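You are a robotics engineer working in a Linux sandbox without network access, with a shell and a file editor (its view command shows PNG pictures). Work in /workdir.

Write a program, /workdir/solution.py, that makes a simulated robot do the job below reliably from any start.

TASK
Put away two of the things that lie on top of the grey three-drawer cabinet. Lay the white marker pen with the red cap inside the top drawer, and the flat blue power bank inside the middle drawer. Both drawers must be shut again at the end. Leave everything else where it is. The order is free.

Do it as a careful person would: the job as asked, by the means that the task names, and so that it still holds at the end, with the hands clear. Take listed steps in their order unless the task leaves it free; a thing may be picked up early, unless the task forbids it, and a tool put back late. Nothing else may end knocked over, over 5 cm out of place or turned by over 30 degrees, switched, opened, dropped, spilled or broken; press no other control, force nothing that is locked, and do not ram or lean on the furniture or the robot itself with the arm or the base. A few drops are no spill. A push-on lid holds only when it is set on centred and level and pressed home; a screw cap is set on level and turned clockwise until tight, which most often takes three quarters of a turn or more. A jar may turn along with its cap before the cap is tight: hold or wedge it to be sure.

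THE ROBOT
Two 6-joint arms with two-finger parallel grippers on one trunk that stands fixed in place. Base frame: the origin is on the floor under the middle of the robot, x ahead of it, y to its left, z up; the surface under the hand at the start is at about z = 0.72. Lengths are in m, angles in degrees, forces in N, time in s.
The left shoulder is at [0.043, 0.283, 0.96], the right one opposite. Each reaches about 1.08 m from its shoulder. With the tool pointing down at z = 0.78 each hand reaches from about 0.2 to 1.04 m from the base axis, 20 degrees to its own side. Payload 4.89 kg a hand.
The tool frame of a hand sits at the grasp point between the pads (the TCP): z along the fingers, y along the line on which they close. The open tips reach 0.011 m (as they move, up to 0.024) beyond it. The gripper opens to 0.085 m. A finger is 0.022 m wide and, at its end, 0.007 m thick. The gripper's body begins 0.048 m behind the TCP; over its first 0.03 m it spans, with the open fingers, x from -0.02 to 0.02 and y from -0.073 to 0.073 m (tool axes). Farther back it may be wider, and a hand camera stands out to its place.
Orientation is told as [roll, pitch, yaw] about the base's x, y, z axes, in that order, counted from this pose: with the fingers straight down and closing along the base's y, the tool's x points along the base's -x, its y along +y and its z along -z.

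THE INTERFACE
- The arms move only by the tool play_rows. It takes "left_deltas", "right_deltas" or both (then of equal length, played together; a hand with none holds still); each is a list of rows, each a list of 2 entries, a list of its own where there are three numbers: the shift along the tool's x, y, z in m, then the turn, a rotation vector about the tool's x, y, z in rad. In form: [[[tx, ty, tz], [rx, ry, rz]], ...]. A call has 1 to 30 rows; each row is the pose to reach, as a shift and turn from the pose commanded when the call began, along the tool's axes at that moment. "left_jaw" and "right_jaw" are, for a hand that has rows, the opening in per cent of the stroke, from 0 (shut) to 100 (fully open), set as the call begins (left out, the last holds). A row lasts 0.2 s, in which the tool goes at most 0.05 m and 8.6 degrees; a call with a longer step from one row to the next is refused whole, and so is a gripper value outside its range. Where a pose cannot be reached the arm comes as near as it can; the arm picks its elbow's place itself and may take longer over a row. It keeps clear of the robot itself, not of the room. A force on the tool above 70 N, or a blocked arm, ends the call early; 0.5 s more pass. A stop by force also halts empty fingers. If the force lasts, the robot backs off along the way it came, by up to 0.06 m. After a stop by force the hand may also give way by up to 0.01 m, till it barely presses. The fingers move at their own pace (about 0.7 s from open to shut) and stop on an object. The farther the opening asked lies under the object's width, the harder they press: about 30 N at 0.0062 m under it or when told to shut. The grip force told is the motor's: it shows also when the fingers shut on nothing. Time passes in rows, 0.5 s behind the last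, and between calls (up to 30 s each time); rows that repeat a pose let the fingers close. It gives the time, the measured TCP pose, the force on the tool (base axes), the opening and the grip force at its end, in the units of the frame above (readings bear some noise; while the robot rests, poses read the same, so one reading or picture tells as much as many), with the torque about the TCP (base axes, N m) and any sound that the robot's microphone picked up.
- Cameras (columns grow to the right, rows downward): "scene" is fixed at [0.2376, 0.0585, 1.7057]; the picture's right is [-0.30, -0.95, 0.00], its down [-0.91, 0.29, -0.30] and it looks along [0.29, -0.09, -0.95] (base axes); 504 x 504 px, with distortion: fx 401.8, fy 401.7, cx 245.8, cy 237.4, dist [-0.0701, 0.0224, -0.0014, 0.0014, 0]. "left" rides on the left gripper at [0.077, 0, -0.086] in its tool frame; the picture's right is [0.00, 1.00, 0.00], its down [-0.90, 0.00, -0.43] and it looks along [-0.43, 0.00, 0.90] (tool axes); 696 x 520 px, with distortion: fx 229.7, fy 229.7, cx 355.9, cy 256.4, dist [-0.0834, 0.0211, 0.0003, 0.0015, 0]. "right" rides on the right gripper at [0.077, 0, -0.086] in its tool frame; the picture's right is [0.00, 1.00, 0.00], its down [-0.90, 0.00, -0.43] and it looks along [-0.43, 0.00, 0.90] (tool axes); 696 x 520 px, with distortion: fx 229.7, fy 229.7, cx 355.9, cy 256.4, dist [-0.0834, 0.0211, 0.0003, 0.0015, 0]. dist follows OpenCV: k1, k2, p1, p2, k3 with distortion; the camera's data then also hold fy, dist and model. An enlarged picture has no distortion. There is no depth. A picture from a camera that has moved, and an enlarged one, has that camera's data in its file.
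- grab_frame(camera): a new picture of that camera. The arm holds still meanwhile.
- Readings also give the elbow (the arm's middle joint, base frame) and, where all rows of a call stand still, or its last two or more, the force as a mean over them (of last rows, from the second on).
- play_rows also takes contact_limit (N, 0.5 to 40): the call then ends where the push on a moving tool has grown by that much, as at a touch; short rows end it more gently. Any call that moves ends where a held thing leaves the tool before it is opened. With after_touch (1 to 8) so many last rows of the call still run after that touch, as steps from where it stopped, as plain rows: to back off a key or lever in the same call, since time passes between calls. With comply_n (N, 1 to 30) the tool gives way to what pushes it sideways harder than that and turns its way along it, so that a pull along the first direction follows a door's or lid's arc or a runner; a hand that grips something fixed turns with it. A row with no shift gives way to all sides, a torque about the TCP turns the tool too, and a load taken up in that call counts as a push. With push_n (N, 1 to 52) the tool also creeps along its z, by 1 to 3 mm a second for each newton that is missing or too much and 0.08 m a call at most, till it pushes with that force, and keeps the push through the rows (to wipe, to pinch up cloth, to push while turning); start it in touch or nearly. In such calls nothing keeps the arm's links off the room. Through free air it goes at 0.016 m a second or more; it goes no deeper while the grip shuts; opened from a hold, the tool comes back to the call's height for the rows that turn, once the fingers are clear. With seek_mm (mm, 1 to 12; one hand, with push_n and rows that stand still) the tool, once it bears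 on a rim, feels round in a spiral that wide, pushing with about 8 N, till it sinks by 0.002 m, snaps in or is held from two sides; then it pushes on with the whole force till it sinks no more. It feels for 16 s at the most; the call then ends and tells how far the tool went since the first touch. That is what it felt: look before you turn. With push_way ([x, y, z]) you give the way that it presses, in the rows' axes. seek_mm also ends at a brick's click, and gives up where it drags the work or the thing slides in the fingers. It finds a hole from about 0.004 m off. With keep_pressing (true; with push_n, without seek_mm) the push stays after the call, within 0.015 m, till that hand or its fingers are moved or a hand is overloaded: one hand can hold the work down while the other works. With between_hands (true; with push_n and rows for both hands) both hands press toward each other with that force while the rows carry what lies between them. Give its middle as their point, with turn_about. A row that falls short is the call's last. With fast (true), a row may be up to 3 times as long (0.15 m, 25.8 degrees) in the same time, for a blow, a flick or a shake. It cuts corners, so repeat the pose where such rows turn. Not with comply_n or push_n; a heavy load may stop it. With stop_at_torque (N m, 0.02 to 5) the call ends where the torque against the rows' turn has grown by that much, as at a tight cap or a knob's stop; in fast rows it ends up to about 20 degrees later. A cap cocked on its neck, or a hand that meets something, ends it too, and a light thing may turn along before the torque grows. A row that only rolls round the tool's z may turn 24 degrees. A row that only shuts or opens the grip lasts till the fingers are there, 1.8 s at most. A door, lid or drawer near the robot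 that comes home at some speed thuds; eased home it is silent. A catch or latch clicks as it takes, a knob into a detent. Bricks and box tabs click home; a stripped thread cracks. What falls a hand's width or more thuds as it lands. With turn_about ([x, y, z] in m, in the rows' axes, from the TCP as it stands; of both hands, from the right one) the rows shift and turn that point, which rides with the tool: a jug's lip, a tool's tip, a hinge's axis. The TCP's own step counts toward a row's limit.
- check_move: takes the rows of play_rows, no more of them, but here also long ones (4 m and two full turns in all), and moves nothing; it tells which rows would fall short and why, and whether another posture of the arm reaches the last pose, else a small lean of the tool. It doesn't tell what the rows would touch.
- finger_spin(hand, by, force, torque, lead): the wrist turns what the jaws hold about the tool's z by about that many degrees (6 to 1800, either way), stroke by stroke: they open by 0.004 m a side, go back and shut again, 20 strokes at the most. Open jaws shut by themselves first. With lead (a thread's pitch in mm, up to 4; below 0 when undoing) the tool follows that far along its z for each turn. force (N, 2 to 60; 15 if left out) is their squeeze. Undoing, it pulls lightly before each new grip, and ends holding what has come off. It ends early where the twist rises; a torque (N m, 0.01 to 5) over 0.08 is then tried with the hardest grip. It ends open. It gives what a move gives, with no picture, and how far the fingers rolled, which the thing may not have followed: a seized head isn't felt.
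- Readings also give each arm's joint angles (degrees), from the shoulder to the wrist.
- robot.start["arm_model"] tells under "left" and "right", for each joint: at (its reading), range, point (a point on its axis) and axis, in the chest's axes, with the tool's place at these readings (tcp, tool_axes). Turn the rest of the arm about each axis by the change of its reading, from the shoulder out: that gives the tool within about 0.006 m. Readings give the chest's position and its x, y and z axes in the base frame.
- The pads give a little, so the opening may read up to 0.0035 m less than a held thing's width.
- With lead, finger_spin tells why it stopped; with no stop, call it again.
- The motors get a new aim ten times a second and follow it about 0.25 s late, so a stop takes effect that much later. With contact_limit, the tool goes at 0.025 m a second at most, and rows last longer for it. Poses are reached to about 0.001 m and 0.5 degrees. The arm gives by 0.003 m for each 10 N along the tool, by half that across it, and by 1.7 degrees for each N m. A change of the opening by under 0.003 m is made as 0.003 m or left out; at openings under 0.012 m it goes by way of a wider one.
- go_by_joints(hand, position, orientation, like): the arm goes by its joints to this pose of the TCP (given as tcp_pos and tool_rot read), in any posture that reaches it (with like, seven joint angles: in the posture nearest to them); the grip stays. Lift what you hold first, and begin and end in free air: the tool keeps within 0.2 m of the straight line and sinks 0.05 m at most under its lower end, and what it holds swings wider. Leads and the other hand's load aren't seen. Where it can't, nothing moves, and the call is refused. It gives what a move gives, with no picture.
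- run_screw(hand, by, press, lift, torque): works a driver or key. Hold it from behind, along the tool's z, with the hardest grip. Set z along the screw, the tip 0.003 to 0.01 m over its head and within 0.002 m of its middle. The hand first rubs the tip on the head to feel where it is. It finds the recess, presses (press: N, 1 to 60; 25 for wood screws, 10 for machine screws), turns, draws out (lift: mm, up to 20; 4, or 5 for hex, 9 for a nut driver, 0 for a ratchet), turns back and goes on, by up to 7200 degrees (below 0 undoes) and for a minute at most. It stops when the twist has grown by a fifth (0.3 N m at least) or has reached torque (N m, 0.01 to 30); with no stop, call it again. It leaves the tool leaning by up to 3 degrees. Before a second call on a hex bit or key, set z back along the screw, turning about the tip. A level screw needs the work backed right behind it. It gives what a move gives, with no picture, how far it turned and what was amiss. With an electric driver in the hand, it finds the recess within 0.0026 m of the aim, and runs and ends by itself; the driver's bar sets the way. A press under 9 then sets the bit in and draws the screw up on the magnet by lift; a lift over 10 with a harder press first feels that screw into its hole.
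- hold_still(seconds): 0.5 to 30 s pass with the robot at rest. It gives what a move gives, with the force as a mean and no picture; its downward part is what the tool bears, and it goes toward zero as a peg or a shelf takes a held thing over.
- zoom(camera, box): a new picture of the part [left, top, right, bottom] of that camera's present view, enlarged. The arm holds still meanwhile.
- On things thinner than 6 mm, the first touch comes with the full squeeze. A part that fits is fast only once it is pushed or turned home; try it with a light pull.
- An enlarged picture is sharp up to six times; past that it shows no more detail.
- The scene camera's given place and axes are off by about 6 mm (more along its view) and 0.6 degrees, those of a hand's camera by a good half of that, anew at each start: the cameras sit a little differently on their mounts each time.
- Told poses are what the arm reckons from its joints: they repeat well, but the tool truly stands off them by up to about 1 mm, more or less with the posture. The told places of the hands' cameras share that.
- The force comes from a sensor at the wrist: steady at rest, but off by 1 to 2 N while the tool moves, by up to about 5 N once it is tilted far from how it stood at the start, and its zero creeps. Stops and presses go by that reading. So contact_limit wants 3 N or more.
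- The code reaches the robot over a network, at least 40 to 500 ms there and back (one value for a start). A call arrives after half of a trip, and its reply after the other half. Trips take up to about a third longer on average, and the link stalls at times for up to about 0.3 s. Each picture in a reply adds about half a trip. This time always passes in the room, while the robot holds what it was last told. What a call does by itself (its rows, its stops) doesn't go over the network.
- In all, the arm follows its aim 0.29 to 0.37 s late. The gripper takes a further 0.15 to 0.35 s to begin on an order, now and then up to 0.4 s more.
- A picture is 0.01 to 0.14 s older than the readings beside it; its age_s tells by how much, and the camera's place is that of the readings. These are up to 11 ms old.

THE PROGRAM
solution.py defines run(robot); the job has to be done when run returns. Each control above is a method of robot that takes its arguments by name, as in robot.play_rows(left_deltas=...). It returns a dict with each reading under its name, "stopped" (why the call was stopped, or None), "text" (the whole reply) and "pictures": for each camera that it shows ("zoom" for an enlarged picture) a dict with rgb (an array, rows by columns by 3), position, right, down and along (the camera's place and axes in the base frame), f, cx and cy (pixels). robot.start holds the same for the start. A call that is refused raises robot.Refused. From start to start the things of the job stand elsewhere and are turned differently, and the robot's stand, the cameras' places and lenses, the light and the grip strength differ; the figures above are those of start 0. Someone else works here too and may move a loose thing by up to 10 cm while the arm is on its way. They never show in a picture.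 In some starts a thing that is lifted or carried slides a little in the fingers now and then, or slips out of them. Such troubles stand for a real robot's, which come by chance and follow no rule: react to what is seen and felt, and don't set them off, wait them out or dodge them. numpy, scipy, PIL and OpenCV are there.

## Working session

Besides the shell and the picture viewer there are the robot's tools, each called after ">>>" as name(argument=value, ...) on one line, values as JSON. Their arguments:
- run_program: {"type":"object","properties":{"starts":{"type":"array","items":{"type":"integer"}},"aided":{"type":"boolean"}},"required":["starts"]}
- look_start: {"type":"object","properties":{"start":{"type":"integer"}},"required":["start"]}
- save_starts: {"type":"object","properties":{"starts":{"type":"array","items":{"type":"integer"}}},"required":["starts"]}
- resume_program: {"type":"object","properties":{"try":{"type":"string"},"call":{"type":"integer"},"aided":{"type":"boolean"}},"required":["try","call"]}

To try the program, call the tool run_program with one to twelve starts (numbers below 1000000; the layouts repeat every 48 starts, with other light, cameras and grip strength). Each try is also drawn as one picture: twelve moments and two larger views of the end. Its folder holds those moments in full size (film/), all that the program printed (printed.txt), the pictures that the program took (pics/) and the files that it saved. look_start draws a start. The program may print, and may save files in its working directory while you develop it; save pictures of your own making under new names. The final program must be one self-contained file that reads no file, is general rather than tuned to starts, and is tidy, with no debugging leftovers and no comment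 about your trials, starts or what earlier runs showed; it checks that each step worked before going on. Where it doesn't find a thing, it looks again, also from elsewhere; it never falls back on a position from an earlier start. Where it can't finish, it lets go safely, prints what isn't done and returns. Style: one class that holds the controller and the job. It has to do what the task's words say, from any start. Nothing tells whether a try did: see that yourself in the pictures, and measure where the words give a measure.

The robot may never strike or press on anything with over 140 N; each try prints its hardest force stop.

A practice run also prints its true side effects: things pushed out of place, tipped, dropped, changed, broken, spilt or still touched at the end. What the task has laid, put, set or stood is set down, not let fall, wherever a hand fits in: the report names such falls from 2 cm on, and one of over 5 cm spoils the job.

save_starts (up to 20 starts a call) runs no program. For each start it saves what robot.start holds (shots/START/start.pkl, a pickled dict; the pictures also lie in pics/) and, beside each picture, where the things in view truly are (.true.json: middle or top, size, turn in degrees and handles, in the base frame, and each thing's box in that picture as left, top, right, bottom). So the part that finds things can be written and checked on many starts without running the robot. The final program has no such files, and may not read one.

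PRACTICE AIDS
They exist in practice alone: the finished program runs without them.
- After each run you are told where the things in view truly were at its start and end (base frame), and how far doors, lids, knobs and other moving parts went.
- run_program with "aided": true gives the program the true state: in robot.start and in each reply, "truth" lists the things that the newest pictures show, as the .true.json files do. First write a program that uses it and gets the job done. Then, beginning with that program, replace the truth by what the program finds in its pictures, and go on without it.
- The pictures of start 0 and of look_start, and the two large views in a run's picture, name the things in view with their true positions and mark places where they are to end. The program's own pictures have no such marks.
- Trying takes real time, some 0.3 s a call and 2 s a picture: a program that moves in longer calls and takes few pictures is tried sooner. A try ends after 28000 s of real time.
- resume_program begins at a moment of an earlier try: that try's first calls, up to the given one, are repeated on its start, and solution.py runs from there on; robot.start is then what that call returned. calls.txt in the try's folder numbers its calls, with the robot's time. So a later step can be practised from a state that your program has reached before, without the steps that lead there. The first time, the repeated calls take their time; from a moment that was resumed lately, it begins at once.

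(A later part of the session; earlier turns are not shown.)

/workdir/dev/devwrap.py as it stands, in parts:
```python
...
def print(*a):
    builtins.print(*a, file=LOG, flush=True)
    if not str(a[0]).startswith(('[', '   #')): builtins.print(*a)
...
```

```bash
cd /workdir/dev && sed -n 860,1160p core.py; cat devwrap.py; cat mk.sh sm.py
```

```text
            if not self.holds(hand, width):
                raise Trouble(f"no hold on the {drawer.name}")
            self.run_drawer(drawer, hand, width, goal)
        finally:
            self.set_jaws(hand, width + 0.024)
            self.line(hand, self.tool(hand) @ pose(UP * -0.06), LADEN)

    def run_drawer(self, drawer, hand, width, goal):
        """Move a held drawer along its runners, slowly out of its catch and slowly home."""
        axis, ajar = self.cabinet[:3, 0], 0.02
        origin = pose(axis * -drawer.travel) @ self.tool(hand)
        was_shut, drawer.shut = drawer.shut, False
        try:
            if was_shut:
                self.line(hand, pose(axis * 0.012) @ origin, FEELING)
            if goal or drawer.travel > ajar:
                self.line(hand, pose(axis * max(goal, ajar)) @ origin, GENTLE, comply_n=12)
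            touched = not goal and self.line(hand, pose(axis * -ajar) @ origin, FEELING, contact_limit=12)
        finally:
            drawer.travel = max(axis @ (self.tool(hand) - origin)[:3, 3], 0)
        if not self.holds(hand, width):
            raise Trouble(f"the hold on the {drawer.name} slipped")
        if touched and (drawer.travel < 0.005 or "heard: click" in self.state["text"]):
            drawer.travel, drawer.shut = 0.0, True

    def move_drawer(self, drawer, goal):
        """Open a drawer to about the given travel, or shut it, changing hold as need be."""
        drawer.layers = []
        for _ in range(6):
            if drawer.travel > goal - 0.025 if goal else drawer.shut:
                return
            hand, hold, width, reached = self.choose_hold(drawer, goal)
            if reached != goal and abs(reached - drawer.travel) < 0.015:
                break
            if not self.attempt(self.shift_drawer, drawer, hand, hold, width, reached):
                self.confirm_cabinet()
        if not (drawer.travel > goal / 2 if goal else drawer.shut):
            raise Trouble(f"the {drawer.name} could not be moved")

    # ---- Things

    @staticmethod
    def grip_on(thing, tilt, shift):
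        """Tool pose in a thing's frame, with the pads' lowest corner just above its underside."""
        tilt, reach = np.radians(tilt), tip_reach(thing.width)
        height = 0.002 + reach * np.cos(tilt) + PAD * abs(np.sin(tilt))
        return pose(vector(shift - (reach - PAD) * np.sin(tilt), 0, height)) @ pointing(0 * tilt, tilt)

    def load_spheres(self, thing, grip):
        return np.c_[apply(inv(grip), thing.balls), np.full(len(thing.balls), thing.height / 2)]

    def footprint_room(self, thing, surface, lies):
        """Room around a thing at these poses on a surface, to the clutter and the edges."""
        balls = apply(lies, thing.balls)
        back, front, _, half = surface.area
        edge = np.minimum(np.minimum(balls[..., 0] - back, front - balls[..., 0]), half - abs(balls[..., 1]))
        return np.minimum(self.clutter_distance(surface, balls), edge).min(-1) - thing.height / 2

    def plan_picks(self, thing, lies):
        """All ways to grip a thing at each of the given poses, best first."""
        picks, frame = [], self.surface_frame(thing.surface)
        for hand in SIDE:
            for skew in thing.skews:
                index, tilt, shift, turn, flip = combinations(
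                    np.arange(len(lies)), TILTS, thing.shifts, sorted({-skew, skew}), (0, 180))
                gripped = (lies[index] @ pose(turn=vector(0, 0, np.radians(flip))) @ pose(vector(shift, 0, 0),
                           vector(0, 0, np.radians(turn))) @ pose(vector(-shift, 0, 0)))
                tools = frame @ gripped @ self.grip_on(thing, tilt, shift)
                slant = np.radians(skew)
                opening = min(thing.opening / np.cos(slant) + 0.028 * np.tan(slant), STROKE)
                spare = self.approach_slack(hand, tools, opening, thing.surface)
                if skew:
                    spare = np.minimum(spare, self.footprint_room(thing, thing.surface, gripped) + 0.005)
                effort = abs(inverse_kinematics(hand, tools)[0] - self.joints(hand)).max(-1)
                tried = sum(norm(tools[:, :3, 3] - miss, axis=-1) < 0.015 for miss in thing.misses)
                score = (spare.clip(max=0.012) - 0.0001 * np.maximum(-tilt, 2 * tilt) - 0.00015 * skew
                         - thing.balance * abs(shift) - 0.00002 * effort - 0.02 * tried)
                picks += [Record(hand=hand, index=index[k], tilt=tilt[k], shift=shift[k], tool=tools[k],
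                                 opening=opening, score=score[k]) for k in np.flatnonzero(spare > 0)]
        return sorted(picks, key=lambda pick: -pick.score)

    def free_spots(self, thing, surface):
        """Poses at which a thing would lie clear of all else on a surface, and their room."""
        places = surface.cells[::5, ::5].reshape(-1, 3)
        spots, rooms = [], []
        for yaw in np.radians(np.arange(0, 360, 15)):
            lies = pose(places, UP * yaw)
            room = self.footprint_room(thing, surface, lies).clip(max=0.03)
            best = np.argsort(-room - 0.008 * self.random.random(len(room)))[:30]
            spots.append(lies[best[room[best] > 0.003]])
            rooms.append(room[best[room[best] > 0.003]])
        return np.concatenate(spots), np.concatenate(rooms)

    def plan_place(self, thing, pick, surface, spots, rooms):
        """The best of the spots at which to lay down a thing that is gripped like this, or None."""
        if not len(spots):
            return None
        grip = self.grip_on(thing, pick.tilt, pick.shift)
        tools = self.surface_frame(surface) @ spots @ grip
        spare = self.approach_slack(pick.hand, tools, min(thing.width + 0.016, STROKE), surface,
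                                    self.load_spheres(thing, grip))
        effort = abs(inverse_kinematics(pick.hand, tools)[0]
                     - inverse_kinematics(pick.hand, pick.tool)[0]).max(-1)
        score = np.where(spare > 0, spare.clip(max=0.015) + 0.5 * rooms - 0.00003 * effort, -np.inf)
        return Record(tool=tools[score.argmax()], score=score.max()) if spare.max() > 0 else None

    def plan_transfer(self, thing, surface, lies, penalties=0):
        """The best pick, among the given poses of a thing, for which there is a place too."""
        spots, rooms = self.free_spots(thing, surface)
        penalties = np.broadcast_to(penalties, len(lies))
        picks = sorted(self.plan_picks(thing, lies), key=lambda pick: penalties[pick.index] - pick.score)
        places, best = {}, None
        for pick in picks:
            kind = (pick.hand, pick.tilt, pick.shift)
            if kind not in places and (best is None or len(places) < 12):
                places[kind] = self.plan_place(thing, pick, surface, spots, rooms)
            place = places.get(kind) or (thing.surface is surface and Record(tool=pick.tool, score=0))
            if place:
                pick.place, pick.total = place.tool, pick.score + place.score - penalties[pick.index]
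                best = pick if best is None or pick.total > best.total else best
        return best

    def plan_slide(self, thing, drawer):
        """How to slide a flat thing, under the finger tips, to where it can be picked up."""
        surface, steps = thing.surface, np.arange(0.01, 0.26, 0.01)
        bearing = np.radians(np.arange(0, 360, 15))[:, None]
        moves = vector(np.cos(bearing) * steps, np.sin(bearing) * steps, 0)
        room = np.minimum.accumulate(self.footprint_room(thing, surface, pose(moves) @ thing.lie), 1)
        free = room > min(0.004, self.footprint_room(thing, surface, thing.lie) - 0.002)
        moves, room = moves[free], room[free]
        penalties = 0.04 * norm(moves, axis=-1) - 0.5 * room.clip(max=0.015)
        pick = self.plan_transfer(thing, drawer, pose(moves) @ thing.lie, penalties) if free.any() else None
        if pick is None:
            return None
        frame, options = self.surface_frame(surface), []
        move = frame[:3, :3] @ moves[pick.index]
        tilt, heading, x, y = combinations(np.radians([0, -15, -30, -40, -48]), bearing,
                                           (-0.03, 0, 0.03), (-0.015, 0, 0.015))
        tools = (frame @ thing.lie @ pose(vector(x, y, thing.height)) @ pointing(heading, tilt)
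                 @ pose(vector(PAD * np.sign(tilt), 0, 0) * -1 + UP * -tip_reach(0)))
        for hand in SIDE:
            spare = np.min([self.approach_slack(hand, pose(move * share) @ tools, 0, surface)
                            for share in (0, 0.5, 1)], 0)
            score = np.where(spare > 0, spare.clip(max=0.015) - 0.005 * abs(tilt) - 0.3 * np.hypot(x, y), -np.inf)
            options.append(Record(hand=hand, tool=tools[score.argmax()], move=move, place=None, score=score.max()))
        best = max(options, key=lambda option: option.score)
        best.total = pick.total
        return best if best.score > -np.inf else None

    def slide(self, plan):
        hand, hover = plan.hand, backed_off(plan.tool, 0.08)
        self.line(hand, hover, LADEN, 0)
        self.line(hand, pose(UP * 0.015) @ plan.tool, GENTLE)
        try:
            touched = self.line(hand, pose(UP * -0.008) @ plan.tool, FEELING * 0.6, contact_limit=5)
            if not touched or self.tool(hand)[2, 3] > plan.tool[2, 3] + 0.006:
                raise Trouble("the fingers did not come down on the thing")
            self.line(hand, self.tool(hand), FEELING, push_n=8, push_way=(-self.tool(hand)[2, :3]).tolist())
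            self.line(hand, pose(plan.move) @ self.tool(hand), 0.009, push_n=8,
                      push_way=(-self.tool(hand)[2, :3]).tolist())
        finally:
            self.line(hand, pose(UP * 0.01) @ self.tool(hand), GENTLE)
            self.line(hand, backed_off(self.tool(hand), 0.07), LADEN, STROKE)

    def transfer(self, thing, plan, drawer):
        """Pick up a thing that lies under the hand and lay it down in the drawer."""
        hand, hover = plan.hand, backed_off(plan.tool, thing.surface.hover)
        ends = inverse_kinematics(hand, np.array([hover, backed_off(plan.place, drawer.hover)]))[0]
        load = self.load_spheres(thing, self.grip_on(thing, plan.tilt, plan.shift))
        way = self.route(hand, *ends, thing.width, load)
        self.line(hand, hover, LADEN, plan.opening)
        self.line(hand, plan.tool + 0.3 * (hover - plan.tool), GENTLE)
        touched = self.line(hand, plan.tool, FEELING, contact_limit=6)
        if not touched or self.tool(hand)[2, 3] < plan.tool[2, 3] + 0.003 * (1 + len(thing.misses)):
            self.set_jaws(hand, 0)
        if not self.holds(hand, thing.width):
            self.set_jaws(hand, plan.opening)
            self.line(hand, hover, LADEN)
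            thing.misses.append(plan.tool[:3, 3])
            raise Trouble(f"the fingers missed the {thing.name}")
        thing.laid = False
        try:
            self.line(hand, hover, GENTLE)
            self.check_load(hand, thing)
            self.travel(hand, way, LADEN)
            self.check_load(hand, thing)
            self.lay_down(hand, thing, plan.place, drawer)
        except Trouble:
            self.let_go(hand, thing)
            raise
        thing.laid = True

    def check_load(self, hand, thing):
        if not self.holds(hand, thing.width):
            raise Trouble(f"the {thing.name} slipped from the fingers")

    def lay_down(self, hand, thing, place, surface):
        hover = backed_off(place, surface.hover)
        self.line(hand, place + 0.035 / surface.hover * (hover - place), GENTLE)
        for force in (4, 10):
            self.line(hand, pose(UP * -0.005) @ place, FEELING, contact_limit=force)
            self.check_load(hand, thing)
            if self.tool(hand)[2, 3] < place[2, 3] + 0.004:
                break
        self.set_jaws(hand, min(thing.width + 0.016, STROKE))
        self.line(hand, hover, LADEN)

    def let_go(self, hand, thing):
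        """After a mishap, set down whatever the hand still holds, and lift the hand clear."""
        self.set_jaws(hand, None)
        start = self.tool(hand)
        if self.opening(hand) > 0.008:
            self.line(hand, pose(UP * (DRAWERS["middle"]["floor"] - start[2, 3])) @ start, FEELING,
                      contact_limit=5)
            self.set_jaws(hand, min(thing.width + 0.016, STROKE))
            self.line(hand, start, LADEN)
        rise = pose(UP * np.linspace(0, 0.15, 16)[:, None]) @ start
        self.line(hand, rise[self.slack(hand, rise, STROKE).clip(max=0.005).argmax()], LADEN)

    def plan_step(self, thing, drawer):
        """A transfer, or a slide if that clearly helps; if need be, closer to other loose things."""
        for self.leeway in (0, 0.003, 0.006, 0.012):
            plan = self.plan_transfer(thing, drawer, thing.lie[None])
            if thing.slides and (plan is None or plan.score < 0):
                slide = self.plan_slide(thing, drawer)
                if plan is None or (slide and slide.total > plan.total + 0.008):
                    plan = slide
            if plan is not None:
                break
        self.leeway = 0
        return plan

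    def work_on(self, thing, drawer):
        """Go above a thing, look at it again, and slide or transfer it as it lies now."""
        close = False
        for _ in range(10):
            plan = self.plan_step(thing, drawer)
            if plan is None:
                raise Trouble(f"no way to grip the {thing.name}")
            hover = backed_off(plan.tool, thing.surface.hover)
            shift, turn = split(inv(self.tool(plan.hand)) @ hover)
            if not close or norm(shift) > 0.05 or norm(turn) > 0.5:
                self.go_to(plan.hand, hover, STROKE)
            elif plan.place is None:
                self.slide(plan)
            else:
                return self.transfer(thing, plan, drawer)
            close = self.examine(self.take_picture(plan.hand), thing.surface, thing)
            if not close:
                raise Trouble(f"the {thing.name} is no longer where it was")

    def put_away(self, thing, drawer):
        """Bring a thing into its open drawer, and see that it lies there."""
        self.examine(self.survey(drawer), drawer, thing)
        self.find_thing(thing, (self.top, drawer))
        for _ in range(7):
            self.attempt(self.work_on, thing, drawer)
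            self.find_thing(thing, (drawer, self.top) if thing.laid else (self.top, drawer))
            if thing.laid and thing.surface is drawer:
                return
        raise Trouble(f"the {thing.name} could not be put away")

    # ---- The job

    def attempt(self, step, *arguments):
        """Tells whether a step worked."""
        try:
            step(*arguments)
        except (Trouble, self.robot.Refused) as trouble:
            print(f"Trouble: {trouble}.")
            return False
        return True

    def stow(self, thing):
        drawer = self.drawers[thing.drawer]
        for other in self.drawers.values():
            if other is not drawer:
                self.move_drawer(other, 0)
        self.move_drawer(drawer, drawer.pull)
        self.put_away(thing, drawer)

    def run(self):
        waiting = list(self.things)
        if self.attempt(self.find_cabinet):
            for _ in range(2):
                waiting = [thing for thing in waiting if not self.attempt(self.stow, thing)]
            for drawer in self.drawers.values():
                self.attempt(self.move_drawer, drawer, 0)
            for hand in SIDE:
                self.attempt(self.park, hand)
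        for thing in waiting:
            print(f"Not done: the {thing.name} is not laid in the {thing.drawer} drawer.")
        for drawer in self.drawers.values():
            if not drawer.shut:
                print(f"Not done: the {drawer.name} is not shut.")


def run(robot):
    Job(robot).run()


# ======== development logging ========
import pickle, time, traceback
import builtins
DROP = False
LOG = open('log.txt', 'w')
def print(*a):
    builtins.print(*a, file=LOG, flush=True)
    if not str(a[0]).startswith(('[', '   #')): builtins.print(*a)
np.set_printoptions(precision=3, suppress=True, linewidth=200)
class Spy:
    def __init__(s, r):
        s.r = r; s.start = r.start; s.Refused = r.Refused; s.truth = {}; s.n = 0; s.t = 0; s.note(r.start)
    def note(s, rep):
        s.t = rep.get('time_s', s.t)
        for t in rep.get('truth') or []:
            if t['name'] == 'marker pen' and 'first' in s.__dict__ and abs(t['centre'][2] - .593) < .01 and s.first is not None and False: continue
            s.truth[t['name']] = t
        s.last = rep.get('truth')
    def __getattr__(s, k):
        f = getattr(s.r, k)
        def g(**a):
            rep = f(**a); s.n += 1; s.note(rep)
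            if k == 'play_rows':
                h = 'left' if 'left_deltas' in a else 'right'
                ex = {x: v for x, v in a.items() if 'deltas' not in x and x != 'push_way'}
                txt = rep['text']; flags = [l for l in txt.splitlines() if any(w in l for w in ('heard', 'short', 'could not', 'left the', 'slid', 'slip'))]
                if rep['stopped'] or flags or set(ex) - {h + '_jaw'} or len(a[h + '_deltas']) == 1:
                    print(f"   #{s.n} t{s.t:.0f} {h[0]} n{len(a[h+'_deltas'])} {ex} p{np.array(rep[h+'_tcp_pos'])} F{np.array(rep[h+'_contact_force']).round(1)} w{rep[h+'_width']:.4f} g{rep[h+'_grip_force']:.0f} {str(rep['stopped'])[:110] if rep['stopped'] else ''} {flags or ''}")
            return rep
        return g
class Dev(Job):
    k = 0
    def say(s, *a): print(f'[{s.robot.t:.0f}s #{s.robot.n}]', *a)
    def truecab(s):
        d = s.robot.truth.get('top gear cabinet drawer') or s.robot.truth.get('middle gear cabinet drawer')
        if 'cab' not in s.__dict__ and d:
            a = np.array(d['axis'], float); a /= norm(a); o = np.array(d['handles'][0]) - a * d['now']; o[2] = 0
            s.cab = rigid(o, np.array([a, np.cross(UP, a), UP]).T)
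        return s.__dict__.get('cab')
    def fit_outlines(s, r):
        v = super().fit_outlines(r); c = s.truecab()
        s.say('fit', f'{v:.2f}', 'cab', s.cabinet[:2, 3], np.degrees(split(s.cabinet)[1][2]).round(2), '' if c is None else ('err', 1e3 * split(inv(c) @ s.cabinet)[0][:2], np.degrees(split(inv(c) @ s.cabinet)[1][2]).round(2)), {h: (1e3 * e).round(1) for h, e in s.mount_error.items()})
        return v
    def take_picture(s, camera, box=None):
        v = super().take_picture(camera, box); v.truth = s.robot.last; v.n = s.robot.n
        return v
    def examine(s, view, surface, thing):
        ok = super().examine(view, surface, thing); msg = ''
        if ok:
            W = s.surface_frame(surface) @ thing.lie; msg = f'at {thing.lie[:2, 3]} {np.degrees(split(thing.lie)[1][2]):.0f}'
            c = [t for t in getattr(view, 'truth', None) or [] if t['name'].startswith({'marker': 'marker pen'}.get(thing.name, thing.name))]
            if c:
                t = min(c, key=lambda t: norm(np.array(t['centre']) - W[:3, 3]))
                d = (inv(W) @ np.r_[t['centre'], 1])[:3]; a = t['yaw'] + (90 if thing.slides else 0) - np.degrees(split(W)[1][2])
                msg += f' err {(1e3 * d[:2]).round(1)} {(a + 90) % 180 - 90:.1f}'
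            if thing.laid and surface is not s.top:
                o = inv(s.planned) @ thing.lie; s.say('laid off', (1e3 * o[:2, 3]).round(), round((np.degrees(split(o)[1][2]) + 90) % 180 - 90))
        s.say(f'examine[{s.k}]', surface.name, thing.name, ok, msg)
        d = dict(vars(view)); d['colour'] = d['colour'].astype(np.float16)
        pickle.dump(dict(view=d, surface=surface.name, thing=thing.name, cabinet=s.cabinet, mount_error=s.mount_error, mount=s.mount, travel={n: x.travel for n, x in s.drawers.items()},
                         clutter=surface.clutter.astype(np.int8), lie=thing.lie if ok else None, state={k: v for k, v in s.state.items() if k != 'pictures'}), open(f'e{s.k:02d}.pkl', 'wb')); s.k += 1
        return ok
    def shift_drawer(s, drawer, hand, hold, width, goal):
        l = inv(s.cabinet) @ hold
        s.say('drawer', drawer.name, hand, 'bar' if width == BAR else 'panel', f'{drawer.travel:.3f}->{goal:.3f}', l[:3, 3], 'z', l[:3, 2])
        super().shift_drawer(drawer, hand, hold, width, goal); s.say('  travel', f'{drawer.travel:.4f}')
    def plan_step(s, thing, drawer):
        t = time.process_time(); p = super().plan_step(thing, drawer)
        if p is None: s.say('no plan')
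        elif p.place is None: s.say('plan slide', p.hand, p.move, f'tilt {np.degrees(np.arccos(-p.tool[2, 2])):.0f} cpu {time.process_time() - t:.1f}')
        else: s.say('plan', thing.name, p.hand, f'tilt {p.tilt} shift {p.shift} open {p.opening:.3f} score {1e3 * p.score:.0f},{1e3 * p.total:.0f} place', (inv(s.surface_frame(drawer)) @ p.place)[:3, 3], f'cpu {time.process_time() - t:.1f}')
        return p
    def transfer(s, thing, p, d):
        s.say('TRANSFER pick', p.tool[:3, 3], 'place', p.place[:3, 3]); s.planned = inv(s.surface_frame(d)) @ p.place @ inv(s.grip_on(thing, p.tilt, p.shift)); super().transfer(thing, p, d)
    def lay_down(s, hand, thing, place, surface):
        if DROP and not hasattr(thing, 'dropped'):
            thing.dropped = True; rng = np.random.default_rng(int(abs(s.cabinet[0, 3]) * 1e7)); T = s.tool(hand)
            load = s.load_spheres(thing, s.grip_on(thing, 0, 0)); G = T
            for k in range(300):
                c = apply(s.surface_frame(surface), vector(rng.uniform(-.05 - surface.travel, -.12), rng.uniform(-.13, .13), 0)[None])[0]
                g = pose((c - T[:3, 3]) * (1, 1, 0)) @ T @ pose(turn=UP * rng.uniform(-.6, .6))
                if s.slack(hand, np.array([g, (g + T) / 2]), STROKE, load).min() > .005: G = g; break
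            s.line(hand, G, LADEN); s.say('DROP at', (inv(s.surface_frame(surface)) @ G)[:3, 3])
            s.set_jaws(hand, STROKE); s.set_jaws(hand, 0); raise Trouble('TESTDROP')
        super().lay_down(hand, thing, place, surface)
    def slide(s, p):
        s.say('SLIDE', p.tool[:3, 3]); super().slide(p)
def run(robot):
    job = Dev(Spy(robot))
    try:
        job.run()
    except Exception:
        print('CRASH', traceback.format_exc())
    job.say('end')
#!/bin/sh
cd /workdir/dev
if [ "$1" = final ]; then cp core.py ../solution.py; else cat core.py devwrap.py > ../solution.py; fi
[ "$1" = drop ] && sed -i "s,^DROP = False,DROP = True," ../solution.py
python3 -m py_compile ../solution.py && echo built $1
import sys,glob,re
for d in sorted(glob.glob(f'/workdir/runs/{sys.argv[1]}_start*'),key=lambda s:int(s.split('start')[1])):
    n=int(d.split('start')[1]); out=[]
    for l in open(d+'/log.txt'):
        l=l.rstrip()
        if m:=re.search(r'\] fit (\S+).*?(?:array\(\[(.*?)\]\), np.float64\((.*?)\)|\{)',l): out.append(f"fit{m[1]}({','.join(f'{float(x):.0f}' for x in m[2].split(','))},{m[3]})" if m[2] else f'fit{m[1]}')
        elif m:=re.search(r'examine\[(\d+)\] (\w+) \w+ (\w+).*? (True|False)(?:.*err \[(.*?)\] (\S+))?',l): out.append(f"e{m[1]}{m[2][0]}"+('-' if m[4]=='False' else f"({','.join(f'{float(x):.0f}' for x in m[5].split())},{float(m[6]):.0f})" if m[5] else '+'))
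        elif m:=re.search(r'\] drawer (\w+) drawer (\w+) (\w+)',l): out.append(f'{m[2][0]}:{m[3][:3]}')
        elif m:=re.search(r'\]   travel (\S+)',l): out[-1]+=f'>{float(m[1]):.2f}'
        elif m:=re.search(r'\] plan (?:marker|power bank) (\w+) tilt (\S+) shift (\S+) open (\S+) score (\S+)',l): last=f'{m[1][0]}t{m[2]}s{m[3]}[{m[5]}]'
        elif 'TRANSFER' in l: out.append('T:'+last)
        elif m:=re.search(r'plan slide (\w+) \[(.*?)\] tilt (\d+)',l): sl=f'{m[1][0]}{sum(float(x)**2 for x in m[2].split())**.5:.2f}t{m[3]}'
        elif 'SLIDE' in l: out.append('S:'+sl)
        elif m:=re.search(r'laid off \[(.*?)\] (\S+)',l): out.append('off('+','.join(f'{float(x):.0f}' for x in m[1].split())+','+m[2]+')')
        elif 'no plan' in l: out.append('NOPLAN')
        elif m:=re.match(r'\[(\d+)s.* end',l): out.append(m[1]+'s')
        elif not l.startswith(('[','   #')): out.append('<<'+l[:130]+'>>')
        elif 'short' in l: out.append('<short>')
    print(f'{n}(L{n%48}):',' '.join(out))
```

```bash
cd /workdir/dev && ./mk.sh final && cp core.py core_v2.py && python3 sm.py 009 | cut -c1-900; ls /workdir/runs/009_start591
```

```text
built final
591(L15): fit0.47(1,4,0.49) fit0.97(-2,3,0.65) fit1.00(-1,1,0.02) fit0.94(-1,2,0.07) fit1.00(-1,1,-0.02) l:bar>0.34 e0t- e1c(-2,-0,0) e2c(3,0,0) T:rt0s0.0[12,41] <<Trouble: TESTDROP.>> e3c- e4t(-4,0,0) e5t(-0,2,-1) T:rt-30s0.02[7,37] off(-1,2,3) e6t(-1,1,-2) l:bar>0.00 l:bar>0.37 l:pan>0.42 e7m- e8c(-2,-1,-0) e9c(-1,3,0) S:r0.18t30 e10c(0,-2,0) e11c(3,-1,0) T:lt-20s0.0[7,29] <<Trouble: TESTDROP.>> e12c- e13m(-1,-1,-0) e14m(1,2,0) S:l0.04t30 e15m(2,2,0) e16m(-1,2,0) T:lt0s0.0[12,41] off(-1,-1,0) e17m+ l:pan>0.10 l:bar>0.00 490s
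593(L17): fit0.19(2,3,-0.12) fit1.00(-1,-0,-0.27) fit0.69(-0,-2,0.14) fit0.94(0,-2,0.11) fit0.69(0,-2,-0.13) l:bar>0.34 e0t- e1c(-2,-0,0) e2c(5,0,-0) T:rt0s0.0[11,40] <<Trouble: TESTDROP.>> e3c- e4t(-1,1,1) e5t(2,2,-1) T:rt0s0.04[8,38] off(-1,3,1) e6t(2,2,-2) l:bar>0.00 l:bar>0.37 l:pan>0.43 e7m- e8c(-2,0,0) e9c(-1,2,0) S:r0.09t0 e10c(-0,2,0) e11c(1,1,0) T:lt10s0.0[10,32] <<Trouble: TESTDROP.>> e12c- e13m(-2,2,0) e14m(-1,-0,1) S:l0.02t15 e15m(1,-1,1) e16m(1,0,1) e17m(0,2,0) T:lt0s0.0[12,32] off(0,-1,0) e18m(-1,-2,0) l:pan>0.10 l:bar>0.00 532s
594(L18): fit0.16(-3,2,0.76) fit0.75(1,-2,1.25) fit0.62(-1,0,0.3) fit0.72(-1,2,0.35) fit0.41(-1,1,0.31) l:bar>0.34 e0t- e1c(-3,-0,-0) e2c(-0,-0,-0) T:rt0s0.0[12,41] <<Trouble: TESTDROP.>> e3c(133,-66,-41) e4c(-175,182,55) e5c- <<Trouble: the marker is no longer where it was.>> e6c- e7t(0,-1,0) e8t(0,1,-2) T:rt-10s0.0[11,40] <<Trouble: the fingers missed the marker.>> e9c- e10t(1,2,-2) e11t(0,3,-2) T:rt20s0.02[-9,20] off(0,1,-2) e12t(0,3,-3) l:bar>0.00 l:bar>0.43 e13m- e14c(-3,3,-1) e15c(2,-1,-1) S:r0.09t30 e16c(2,-1,-1) e17c(2,-1,-0) T:rt-30s0.0[9,25] <<Trouble: TESTDROP.>> e18c- e19m(0,1,-0) e20m(-1,0,-0) e21m(0,-2,-0) e22m(-1,0,-0) e23m(1,-2,-0) e24m(-1,0,-0) e25m(1,-2,-0) e26m(-1,0,-0) e27m(-1,2,-0) e28m(-1,0,-0) e29m(-1,2,-0) e30c- e31m(0,-1,-0) e32m(1,-0,-0) e33m(-1,2,-0) e34m(-1,0,-0) e35m(1,-2,-0) e36m(-1,0,-0) e37m(1,-1,-0) e38m(-1,0,-0) e39m(-1,2,-0) e40m(-1,0,-0) e41m(-1,2,-0) 
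596(L20): fit0.19(-5,-3,-0.11) fit0.75(-3,-3,-0.16) fit0.81(-6,-3,-1.06) fit1.00(-4,2,-0.15) fit0.91(-3,3,0.4) l:bar>0.34 e0t- e1c(-3,-2,-0) e2c(0,0,-1) T:rt0s0.0[12,41] <<Trouble: TESTDROP.>> e3c- e4t(0,-2,-1) e5t(5,-1,-2) e6t(1,0,-1) e7t(-2,1,-1) e8t(-3,-0,-1) e9t(-1,4,-1) T:lt0s0.02[-10,19] <<Trouble: stopped in row 8 (left hand): the held thing left the tool; the commanded pose is now the measured one.>> e10c- e11t(3,4,-1) e12t(5,-4,-1) e13t(9,-1,-1) T:rt0s-0.04[1,31] off(-8,1,2) e14t(1,-1,-2) l:bar>0.00 l:bar>0.31 l:pan>0.42 e15m- e16c(2,-1,-1) e17c(2,-2,-1) T:rt20s0.0[8,14] <<Trouble: TESTDROP.>> e18c- e19m(3,-3,-0) e20m(-2,-2,-0) S:l0.01t0 e21m+ e22m+ S:l0.01t0 e23m(-1,-2,0) e24m(-2,-1,-1) S:l0.01t0 e25m(-1,-2,-0) e26m(-0,2,-0) T:lt0s0.0[1,16] off(-1,4,0) e27m(1,-3,-1) l:pan>0.10 l:bar>0.00 592s
599(L23): fit0.41(-3,2,-0.22) fit0.84(-2,2,0.02) fit0.91(-1,2,0.52) fit0.69(-1,2,0.54) fit0.69(-1,-0,0.14) l:bar>0.34 e0t- e1c(2,1,0) e2c(1,1,-0) T:rt-10s0.0[11,40] <<Trouble: TESTDROP.>> e3c- e4t(2,1,-1) e5t(0,4,-1) T:rt0s0.04[-9,21] off(-1,-8,4) e6t(-0,1,-1) r:bar>0.00 l:bar>0.43 e7m- e8c(1,5,-0) e9c(1,-1,-0) S:r0.02t30 e10c(1,-1,0) T:rt-30s0.0[0,17] <<Trouble: TESTDROP.>> e11c- e12m(2,2,-0) e13m(-0,2,-0) T:lt0s0.0[12,32] off(3,-1,0) e14m(-2,1,-0) l:bar>0.00 400s
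600(L24): fit0.12(-3,-0,-0.14) fit0.97(-2,-0,-0.02) fit1.00(-3,-1,-0.15) fit0.91(-3,-1,-0.18) fit0.88(-2,-1,-0.1) l:bar>0.34 e0t- e1c(4,-3,-1) e2c(5,-0,-0) T:rt0s0.0[12,41] <<Trouble: TESTDROP.>> e3c- e4t(-2,4,-5) NOPLAN <<Trouble: no way to grip the marker.>> e5c- e6t(-1,5,-4) NOPLAN <<Trouble: no way to grip the marker.>> e7c- e8t(-0,5,-4) NOPLAN <<Trouble: no way to grip the marker.>> e9c- e10t(-1,5,-4) NOPLAN <<Trouble: no way to grip the marker.>> e11c- e12t(-2,4,-4) NOPLAN <<Trouble: no way to grip the marker.>> e13c- e14t(0,4,-5) NOPLAN <<Trouble: no way to grip the marker.>> e15c- e16t(-2,4,-4) <<Trouble: the marker could not be put away.>> l:bar>0.00 l:bar>0.43 e17m- e18c(-3,-2,-0) e19c(0,1,-0) S:r0.09t30 e20c(-1,-1,0) e21c(2,-1,0) T:rt-30s0.0[9,28] <<Trouble: stopped in row 6 (right hand): the held thing left the tool; the commanded pose is now the measured one.>> e22c(-0,-2,0)
603(L27): fit0.22(0,-1,0.23) fit0.81(-1,-1,0.27) fit1.00(-2,1,-0.16) fit0.62(-2,-0,-0.34) fit0.69(-2,-0,-0.29) l:bar>0.34 e0t- e1c(-1,-1,1) e2c(2,1,0) T:rt0s0.02[10,39] <<Trouble: TESTDROP.>> e3c- e4t(-5,2,-0) e5t(2,6,-4) T:lt-10s0.02[1,31] off(1,-2,1) e6t(2,3,-2) l:bar>0.00 l:bar>0.39 l:pan>0.42 e7m- e8c(0,-1,-1) e9c(2,1,-0) T:rt-30s0.0[9,27] <<Trouble: TESTDROP.>> e10c- e11m(-0,4,-1) e12m(1,0,0) S:l0.02t0 <<Trouble: the fingers did not come down on the thing.>> e13c- e14m(-1,-4,-0) e15m(4,0,0) S:l0.01t0 <<Trouble: the fingers did not come down on the thing.>> e16c- e17m(1,-5,-0) e18m(4,1,-2) e19m(-1,-1,0) e20m(6,0,-0) T:lt0s0.0[2,23] off(4,-1,0) e21m(2,1,0) l:pan>0.10 l:bar>0.00 544s
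604(L28): fit0.22(2,3,0.43) fit0.97(-1,1,0.46) fit0.88(-2,-1,0.12) fit0.66(-2,1,0.37) fit0.94(-2,0,0.26) l:bar>0.34 e0t- e1c(-4,-2,0) e2c(-2,-0,0) T:rt0s0.0[12,40] <<Trouble: TESTDROP.>> e3c- e4t(-1,-5,1) e5t(4,-1,0) e6t(-2,-1,0) e7t(2,-3,1) e8t(-4,-4,0) e9t(-4,-2,1) T:rt0s0.02[-1,28] <<Trouble: the fingers missed the marker.>> e10c- e11t(-2,-5,1) e12t(-6,-3,1) e13t(3,-3,0) T:rt0s-0.02[-20,7] off(-3,2,8) e14t(-1,-0,-1) l:bar>0.00 l:bar>0.37 l:pan>0.42 e15m- e16c(3,-2,1) e17c(2,0,0) S:r0.12t48 e18c(2,0,0) e19c(0,-0,-0) T:rt-30s0.0[9,21] <<Trouble: TESTDROP.>> e20c- e21m(2,1,-0) e22m(-0,-0,-0) e23m(-3,-1,-0) e24m(-0,-0,-0) e25m(4,1,-0) S:l0.02t0 e26m(2,0,-1) e27m(3,1,-1) T:lt0s0.0[5,32] off(2,-1,0) e28m(1,3,-0) l:pan>0.10 l:bar>0.00 670s
606(L30): fit0.16(-0,1,-0.11) fit0.78(0,0,-0.05) fit0.75(-0,-0,0.03) fit0.66(-0,0,0.12) fit0.66(-0,-0,0.07) l:bar>0.34 e0t- e1c(-4,2,0) e2c(-1,-2,1) T:rt0s0.0[12,41] <<Trouble: TESTDROP.>> e3c- e4t(2,-2,2) e5t(-2,-3,2) T:rt0s0.04[8,38] off(-0,3,-3) e6t(-1,-3,2) l:bar>0.00 l:bar>0.37 l:pan>0.42 e7m- e8c(-2,-3,-1) e9c(2,-1,-0) T:rt-30s0.0[9,23] <<Trouble: TESTDROP.>> e10c- e11m(-0,-1,0) e12m(4,0,-0) T:lt0s0.02[-7,16] off(-5,1,0) e13m(-2,1,0) l:pan>0.10 l:bar>0.00 406s
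607(L31): fit0.19(-1,3,0.32) fit1.00(-4,1,-0.27) fit0.78(-2,1,0.28) fit0.84(-2,0,0.25) fit0.88(-1,0,0.2) l:bar>0.34 e0t- e1c(-3,-1,-0) e2c(-2,0,-1) T:rt0s0.0[12,40] <<Trouble: TESTDROP.>> e3c- e4t(-3,-4,2) e5t(1,-2,2) e6t(-0,-2,2) T:lt0s0.0[-6,23] off(-5,-3,0) e7t(2,2,0) l:bar>0.00 l:bar>0.43 e8m- e9c(-1,-1,0) e10c(1,-0,-0) S:r0.04t30 e11c(1,0,-1) e12c(-4,1,0) e13c(-0,1,0) T:rt-40s0.0[8,24] <<Trouble: TESTDROP.>> e14c- e15m(-0,-0,-0) e16m(1,-0,-0) T:lt0s0.0[12,41] off(-1,2,0) e17m(2,-2,-0) l:bar>0.00 424s
608(L32): fit0.38(-2,-0,-0.07) fit0.97(-1,1,-0.15) fit0.84(0,0,-0.01) fit0.72(0,1,0.02) fit0.66(0,1,0.06) l:bar>0.34 e0t- e1c(3,-2,-0) e2c(1,1,-0) T:rt10s0.0[7,36] <<Trouble: TESTDROP.>> e3c- e4t(-2,-2,-2) e5t(-0,3,-4) T:lt0s-0.02[10,39] <<Trouble: the fingers missed the marker.>> e6c- e7t(1,0,-2) e8t(-1,5,-2) T:rt0s0.0[12,39] off(1,3,2) e9t(-1,5,-2) r:bar>0.00 l:bar>0.43 e10m- e11c(2,-0,0) e12c(1,1,0) S:r0.04t30 e13c(1,0,0) e14c(1,0,0) T:rt-30s0.0[0,15] <<Trouble: TESTDROP.>> e15c- e16m(-0,-1,-0) e17m(-3,-1,0) S:l0.06t15 e18m(2,0,-0) e19m(2,1,0) T:lt-10s0.0[11,34] off(-0,-0,0) e20m(2,1,-0) l:bar>0.00 490s
611(L35): fit0.22(-2,0,0.2) fit1.00(-2,0,0.24) fit0.88(-3,-0,0.01) fit0.81(-3,-0,0.02) fit0.81(-2,-0,0.08) l:bar>0.34 e0t- e1c(2,-0,0) e2c(-4,-2,1) T:rt0s0.0[12,41] <<Trouble: TESTDROP.>> e3c- e4t(-0,-3,2) e5t(-2,-0,0) T:rt0s0.02[-7,22] off(-3,3,-2) e6t(-1,-4,3) l:bar>0.00 l:bar>0.43 e7m- e8c(1,-1,-0) e9c(1,2,-0) S:r0.10t15 e10c(2,2,-0) e11c(2,-1,-0) T:rt30s0.0[6,25] <<Trouble: TESTDROP.>> e12c- e13m(4,-1,-0) e14m(-3,1,-0) T:lt0s0.0[-0,10] off(-4,5,0) e15m(0,2,0) l:bar>0.00 438s
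calls.txt
e00.pkl
e01.pkl
e02.pkl
e03.pkl
e04.pkl
e05.pkl
e06.pkl
e07.pkl
e08.pkl
e09.pkl
e10.pkl
e11.pkl
e12.pkl
e13.pkl
e14.pkl
e15.pkl
e16.pkl
e17.pkl
film
film.png
log.txt
pics
printed.txt
solution.py
```

```bash
cd /workdir/runs/009_start591 && grep -n "drawer middle" -A12 log.txt | tail -60 | cut -c1-260; tail -20 calls.txt | cut -c1-200
```

```text
44:[207s #84] drawer middle drawer left bar 0.000->0.367 [ 0.006 -0.027  0.447] z [-0.503  0.643 -0.578]
45-   #88 t215 l n8 {'contact_limit': 8} p[0.615 0.06  0.447] F[2.3 2.4 0.5] w0.0364 g0  
46-   #89 t217 l n1 {'left_jaw': 0.0} p[0.615 0.06  0.447] F[1.6 3.  0.8] w0.0121 g41  
47-   #91 t224 l n25 {'comply_n': 12} p[0.353 0.321 0.447] F[ 2.1 -4.8 -5. ] w0.0121 g41  
48-   #92 t226 l n1 {'left_jaw': 42.352941176470594} p[0.353 0.321 0.447] F[3.2 1.4 1.4] w0.0364 g0  
49-[228s #93]   travel 0.3688
50:[228s #93] drawer middle drawer left panel 0.369->0.425 [-0.045 -0.16   0.557] z [ 0. -0. -1.]
51-   #97 t237 l n8 {'contact_limit': 8} p[0.484 0.378 0.557] F[ 0.8 -0.5  0.6] w0.0423 g0  
52-   #98 t238 l n1 {'left_jaw': 0.0} p[0.484 0.378 0.557] F[ 0.9 -0.2  0.3] w0.0180 g41  
53-   #99 t241 l n6 {'comply_n': 12} p[0.445 0.418 0.557] F[ 0.9 -5.9  2.4] w0.0180 g41  
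54-   #100 t243 l n1 {'left_jaw': 49.41176470588234} p[0.445 0.418 0.557] F[ 0.4 -1.1  0.6] w0.0417 g0  
55-[245s #101]   travel 0.4246
56-[250s #104] examine[7] middle drawer power bank False 
57-[257s #107] examine[8] cabinet top power bank True at [-0.392 -0.161] -45 err [-1.9 -0.6] -0.1
58-[257s #107] plan slide right [-0.174 -0.047  0.   ] tilt 30 cpu 1.3
59-[279s #114] examine[9] cabinet top power bank True at [-0.392 -0.158] 135 err [-0.9  2.7] 0.4
60-[279s #114] plan slide right [-0.174 -0.047  0.   ] tilt 30 cpu 1.1
61-[279s #114] SLIDE [ 0.986 -0.127  0.763]
62-   #117 t288 r n10 {'contact_limit': 5} p[ 0.986 -0.128  0.762] F[ 0.8 -0.6  1.1] w0.0000 g32 stopped in row 10 (right hand): the force on the tool changed by as much as was asked; the commanded pose now  
--
97:[442s #181] drawer middle drawer left panel 0.425->0.097 [-0.045 -0.16   0.557] z [ 0.  0. -1.]
98-   #184 t450 l n9 {'contact_limit': 8} p[0.444 0.418 0.556] F[ 0.3 -0.1  0.5] w0.0423 g0  
99-   #185 t452 l n1 {'left_jaw': 0.0} p[0.444 0.418 0.556] F[ 1.2 -0.9 -0.1] w0.0180 g41  
100-   #186 t458 l n23 {'comply_n': 12} p[0.676 0.187 0.557] F[0.  5.5 4.6] w0.0180 g41  
101-   #187 t460 l n1 {'left_jaw': 49.41176470588234} p[0.676 0.186 0.557] F[0.1 0.1 0.6] w0.0417 g0  
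102-[462s #188]   travel 0.0972
103:[462s #188] drawer middle drawer left bar 0.097->0.000 [0.008 0.    0.449] z [-0.731  0.    -0.682]
104-   #193 t472 l n9 {'contact_limit': 8} p[0.525 0.111 0.449] F[2.  1.9 0.4] w0.0355 g0  
105-   #194 t474 l n1 {'left_jaw': 0.0} p[0.525 0.111 0.448] F[0.2 4.6 1.2] w0.0116 g40  
106-   #195 t476 l n7 {'comply_n': 12} p[0.579 0.057 0.448] F[-0.4  5.2  0.8] w0.0116 g41  
107-   #196 t478 l n11 {'contact_limit': 12} p[0.594 0.042 0.448] F[0.1 2.7 0.9] w0.0116 g42 stopped in row 8 (left hand): the force on the tool changed by as much as was asked; the commanded pose now li ['heard: click']
108-   #197 t480 l n1 {'left_jaw': 42.352941176470594} p[0.594 0.042 0.449] F[1.7 1.4 0.8] w0.0364 g0  
109-[481s #198]   travel 0.0000
110-[490s #200] end
181 442.2 s zoom
182 446.1 s play_rows
183 447.7 s play_rows
184 450.4 s play_rows
185 452.1 s play_rows
186 457.5 s play_rows
187 459.9 s play_rows
188 461.7 s play_rows
189 464.0 s play_rows
190 466.0 s play_rows
191 467.6 s play_rows
192 469.3 s play_rows
193 471.9 s play_rows
194 473.6 s play_rows
195 475.8 s play_rows
196 478.1 s play_rows
197 479.5 s play_rows
198 481.4 s play_rows
199 485.4 s play_rows
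200 489.5 s play_rows
```

```bash
cd /workdir/runs/009_start591 && cat printed.txt | cut -c1-400; ls film; sed -n 62,97p log.txt | cut -c1-250
```

```text
Trouble: TESTDROP.
Trouble: TESTDROP.
00_0s.png
01_26s.png
02_50s.png
03_74s.png
04_100s.png
05_128s.png
06_161s.png
07_204s.png
08_255s.png
09_323s.png
10_401s.png
11_490s.png
   #117 t288 r n10 {'contact_limit': 5} p[ 0.986 -0.128  0.762] F[ 0.8 -0.6  1.1] w0.0000 g32 stopped in row 10 (right hand): the force on the tool changed by as much as was asked; the commanded pose now  
   #118 t290 r n3 {'push_n': 8} p[ 0.986 -0.128  0.762] F[-1.3 -1.6  9.3] w0.0000 g31  
   #119 t295 r n23 {'push_n': 8} p[ 0.813 -0.174  0.762] F[2.8 0.2 6.3] w0.0000 g31  
[300s #123] examine[10] cabinet top power bank True at [-0.302 -0.003] -45 err [ 0.2 -1.9] 0.4
[300s #123] plan power bank left tilt -20 shift 0.0 open 0.085 score 6,27 place [-0.273 -0.077  0.022] cpu 0.5
[320s #129] examine[11] cabinet top power bank True at [-0.302 -0.007] 135 err [ 3.2 -1. ] 0.2
[320s #129] plan power bank left tilt -20 shift 0.0 open 0.085 score 7,29 place [-0.273 -0.077  0.022] cpu 0.5
[320s #129] TRANSFER pick [ 0.818 -0.17   0.742] place [0.547 0.198 0.387]
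   #132 t328 l n8 {'contact_limit': 6} p[ 0.818 -0.17   0.743] F[0.6 1.1 0.2] w0.0848 g0  
   #133 t330 l n1 {'left_jaw': 0.0} p[ 0.818 -0.17   0.743] F[1.3 1.  0.3] w0.0680 g41  
[344s #138] DROP at [-0.342  0.046  0.199]
   #139 t346 l n1 {'left_jaw': 99.99999999999999} p[0.508 0.062 0.565] F[0.9 1.2 0.2] w0.0852 g0  ['heard: thud']
   #140 t348 l n1 {'left_jaw': 0.0} p[0.508 0.062 0.565] F[1.2 1.2 0.3] w0.0000 g29  
   #141 t349 l n1 {} p[0.508 0.062 0.565] F[1.1 1.4 0.3] w0.0000 g30  
Trouble: TESTDROP.
[360s #147] examine[12] cabinet top power bank False 
[368s #151] examine[13] middle drawer power bank True at [-0.37   0.037] 98 err [-0.9 -0.7] -0.3
[368s #151] plan slide left [-0.013  0.048  0.   ] tilt 30 cpu 2.4
[383s #156] examine[14] middle drawer power bank True at [-0.367  0.036] 98 err [1.  2.5] 0.1
[383s #156] plan slide left [-0.02   0.035  0.   ] tilt 30 cpu 5.5
[383s #156] SLIDE [0.531 0.052 0.408]
   #159 t396 l n10 {'contact_limit': 5} p[0.531 0.052 0.407] F[-0.2  0.1  1.3] w0.0000 g27 stopped in row 9 (left hand): the force on the tool changed by as much as was asked; the commanded pose now li 
   #160 t398 l n3 {'push_n': 8} p[0.531 0.052 0.407] F[0.4 2.2 9.5] w0.0000 g31  
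   #161 t400 l n7 {'push_n': 8} p[0.511 0.085 0.407] F[ 1.1 -2.1  7.6] w0.0000 g31  
[404s #165] examine[15] middle drawer power bank True at [-0.329  0.026] 98 err [1.5 1.6] 0.1
[404s #165] plan power bank left tilt 0 shift 0.0 open 0.085 score 2,30 place [-0.334 -0.015  0.019] cpu 0.9
[410s #168] examine[16] middle drawer power bank True at [-0.329  0.028] 98 err [-1.2  1.7] 0.1
[410s #168] plan power bank left tilt 0 shift 0.0 open 0.085 score 12,41 place [-0.324  0.045  0.019] cpu 1.4
[410s #168] TRANSFER pick [0.512 0.084 0.384] place [0.496 0.076 0.384]
   #171 t420 l n13 {'contact_limit': 6} p[0.512 0.084 0.385] F[ 0.2 -0.2  0.3] w0.0852 g0  
   #172 t422 l n1 {'left_jaw': 0.0} p[0.512 0.084 0.384] F[-0.3 -0.5  0.2] w0.0680 g40  
   #176 t434 l n12 {'contact_limit': 4} p[0.496 0.076 0.384] F[ 0.6 -0.2 -2.1] w0.0680 g40 stopped in row 12 (left hand): the force on the tool changed by as much as was asked; the commanded pose now l 
   #177 t436 l n1 {'left_jaw': 98.82352941176471} p[0.497 0.076 0.384] F[ 0.7 -0.1  0. ] w0.0843 g0  
[442s #181] laid off [-1. -1.] 0
[442s #181] examine[17] middle drawer power bank True at [-0.323  0.044] 90
[442s #181] drawer middle drawer left panel 0.425->0.097 [-0.045 -0.16   0.557] z [ 0.  0. -1.]
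```

View /workdir/runs/009_start591/film.png

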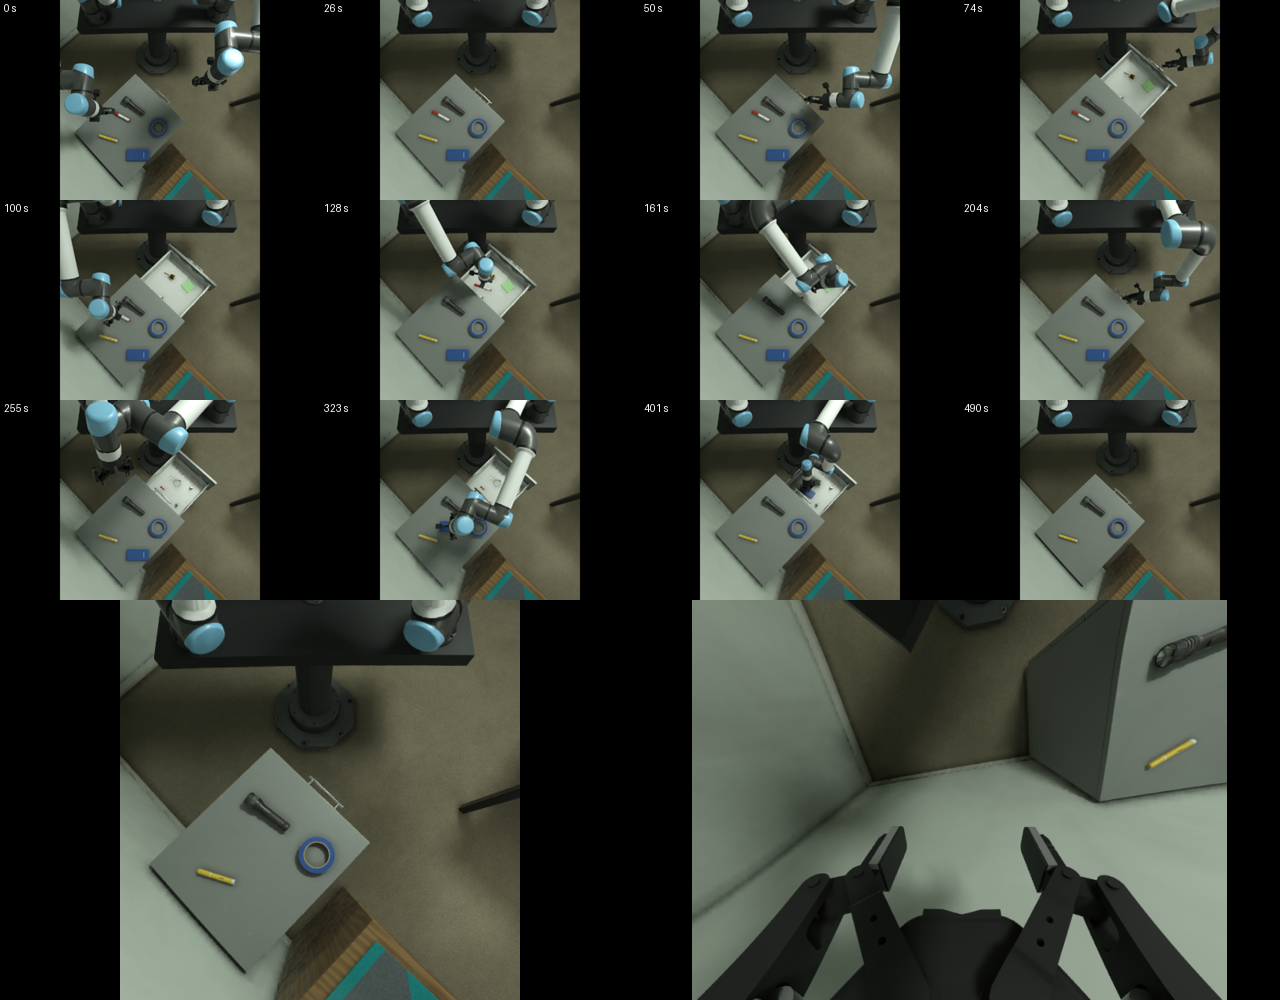

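```bash
cd /workdir/runs && python3 -c "
from PIL import Image
a=Image.open('009_start591/film/11_490s.png'); b=Image.open('009_start591/film/01_26s.png'); print(a.size)
w,h=a.size
box=(int(.4*w),int(.3*h),int(.7*w),int(.6*h))
m=Image.new('RGB',(1200,600)); m.paste(b.crop(box).resize((600,600),Image.LANCZOS),(0,0)); m.paste(a.crop(box).resize((600,600),Image.LANCZOS),(600,0)); m.save('/workdir/dev/m.png')
"; ls 009_start591/pics | tail -5; ls 009_start593; ls -la /workdir/runs | tail -20
```

```text
(640, 400)
205_left.png
208_left.json
208_left.png
222_zoom.json
222_zoom.png
calls.txt
e00.pkl
e01.pkl
e02.pkl
e03.pkl
e04.pkl
e05.pkl
e06.pkl
e07.pkl
e08.pkl
e09.pkl
e10.pkl
e11.pkl
e12.pkl
e13.pkl
e14.pkl
e15.pkl
e16.pkl
e17.pkl
e18.pkl
film
film.png
log.txt
pics
printed.txt
solution.py
drwxr-xr-x  4 agent agent 4096 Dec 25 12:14 008_start534
drwxr-xr-x  4 agent agent 4096 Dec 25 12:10 008_start536
drwxr-xr-x  4 agent agent 4096 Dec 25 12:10 008_start538
drwxr-xr-x  4 agent agent 4096 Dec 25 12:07 008_start539
drwxr-xr-x  4 agent agent 4096 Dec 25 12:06 008_start540
drwxr-xr-x  4 agent agent 4096 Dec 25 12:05 008_start541
drwxr-xr-x  4 agent agent 4096 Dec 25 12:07 008_start549
drwxr-xr-x  4 agent agent 4096 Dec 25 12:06 008_start575
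drwxr-xr-x  4 agent agent 4096 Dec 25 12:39 009_start591
drwxr-xr-x  4 agent agent 4096 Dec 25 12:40 009_start593
drwxr-xr-x  4 agent agent 4096 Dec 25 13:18 009_start594
drwxr-xr-x  4 agent agent 4096 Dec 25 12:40 009_start596
drwxr-xr-x  4 agent agent 4096 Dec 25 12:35 009_start599
drwxr-xr-x  4 agent agent 4096 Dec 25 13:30 009_start600
drwxr-xr-x  4 agent agent 4096 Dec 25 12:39 009_start603
drwxr-xr-x  4 agent agent 4096 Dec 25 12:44 009_start604
drwxr-xr-x  4 agent agent 4096 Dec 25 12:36 009_start606
drwxr-xr-x  4 agent agent 4096 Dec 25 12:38 009_start607
drwxr-xr-x  4 agent agent 4096 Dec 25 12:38 009_start608
drwxr-xr-x  4 agent agent 4096 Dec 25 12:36 009_start611
```

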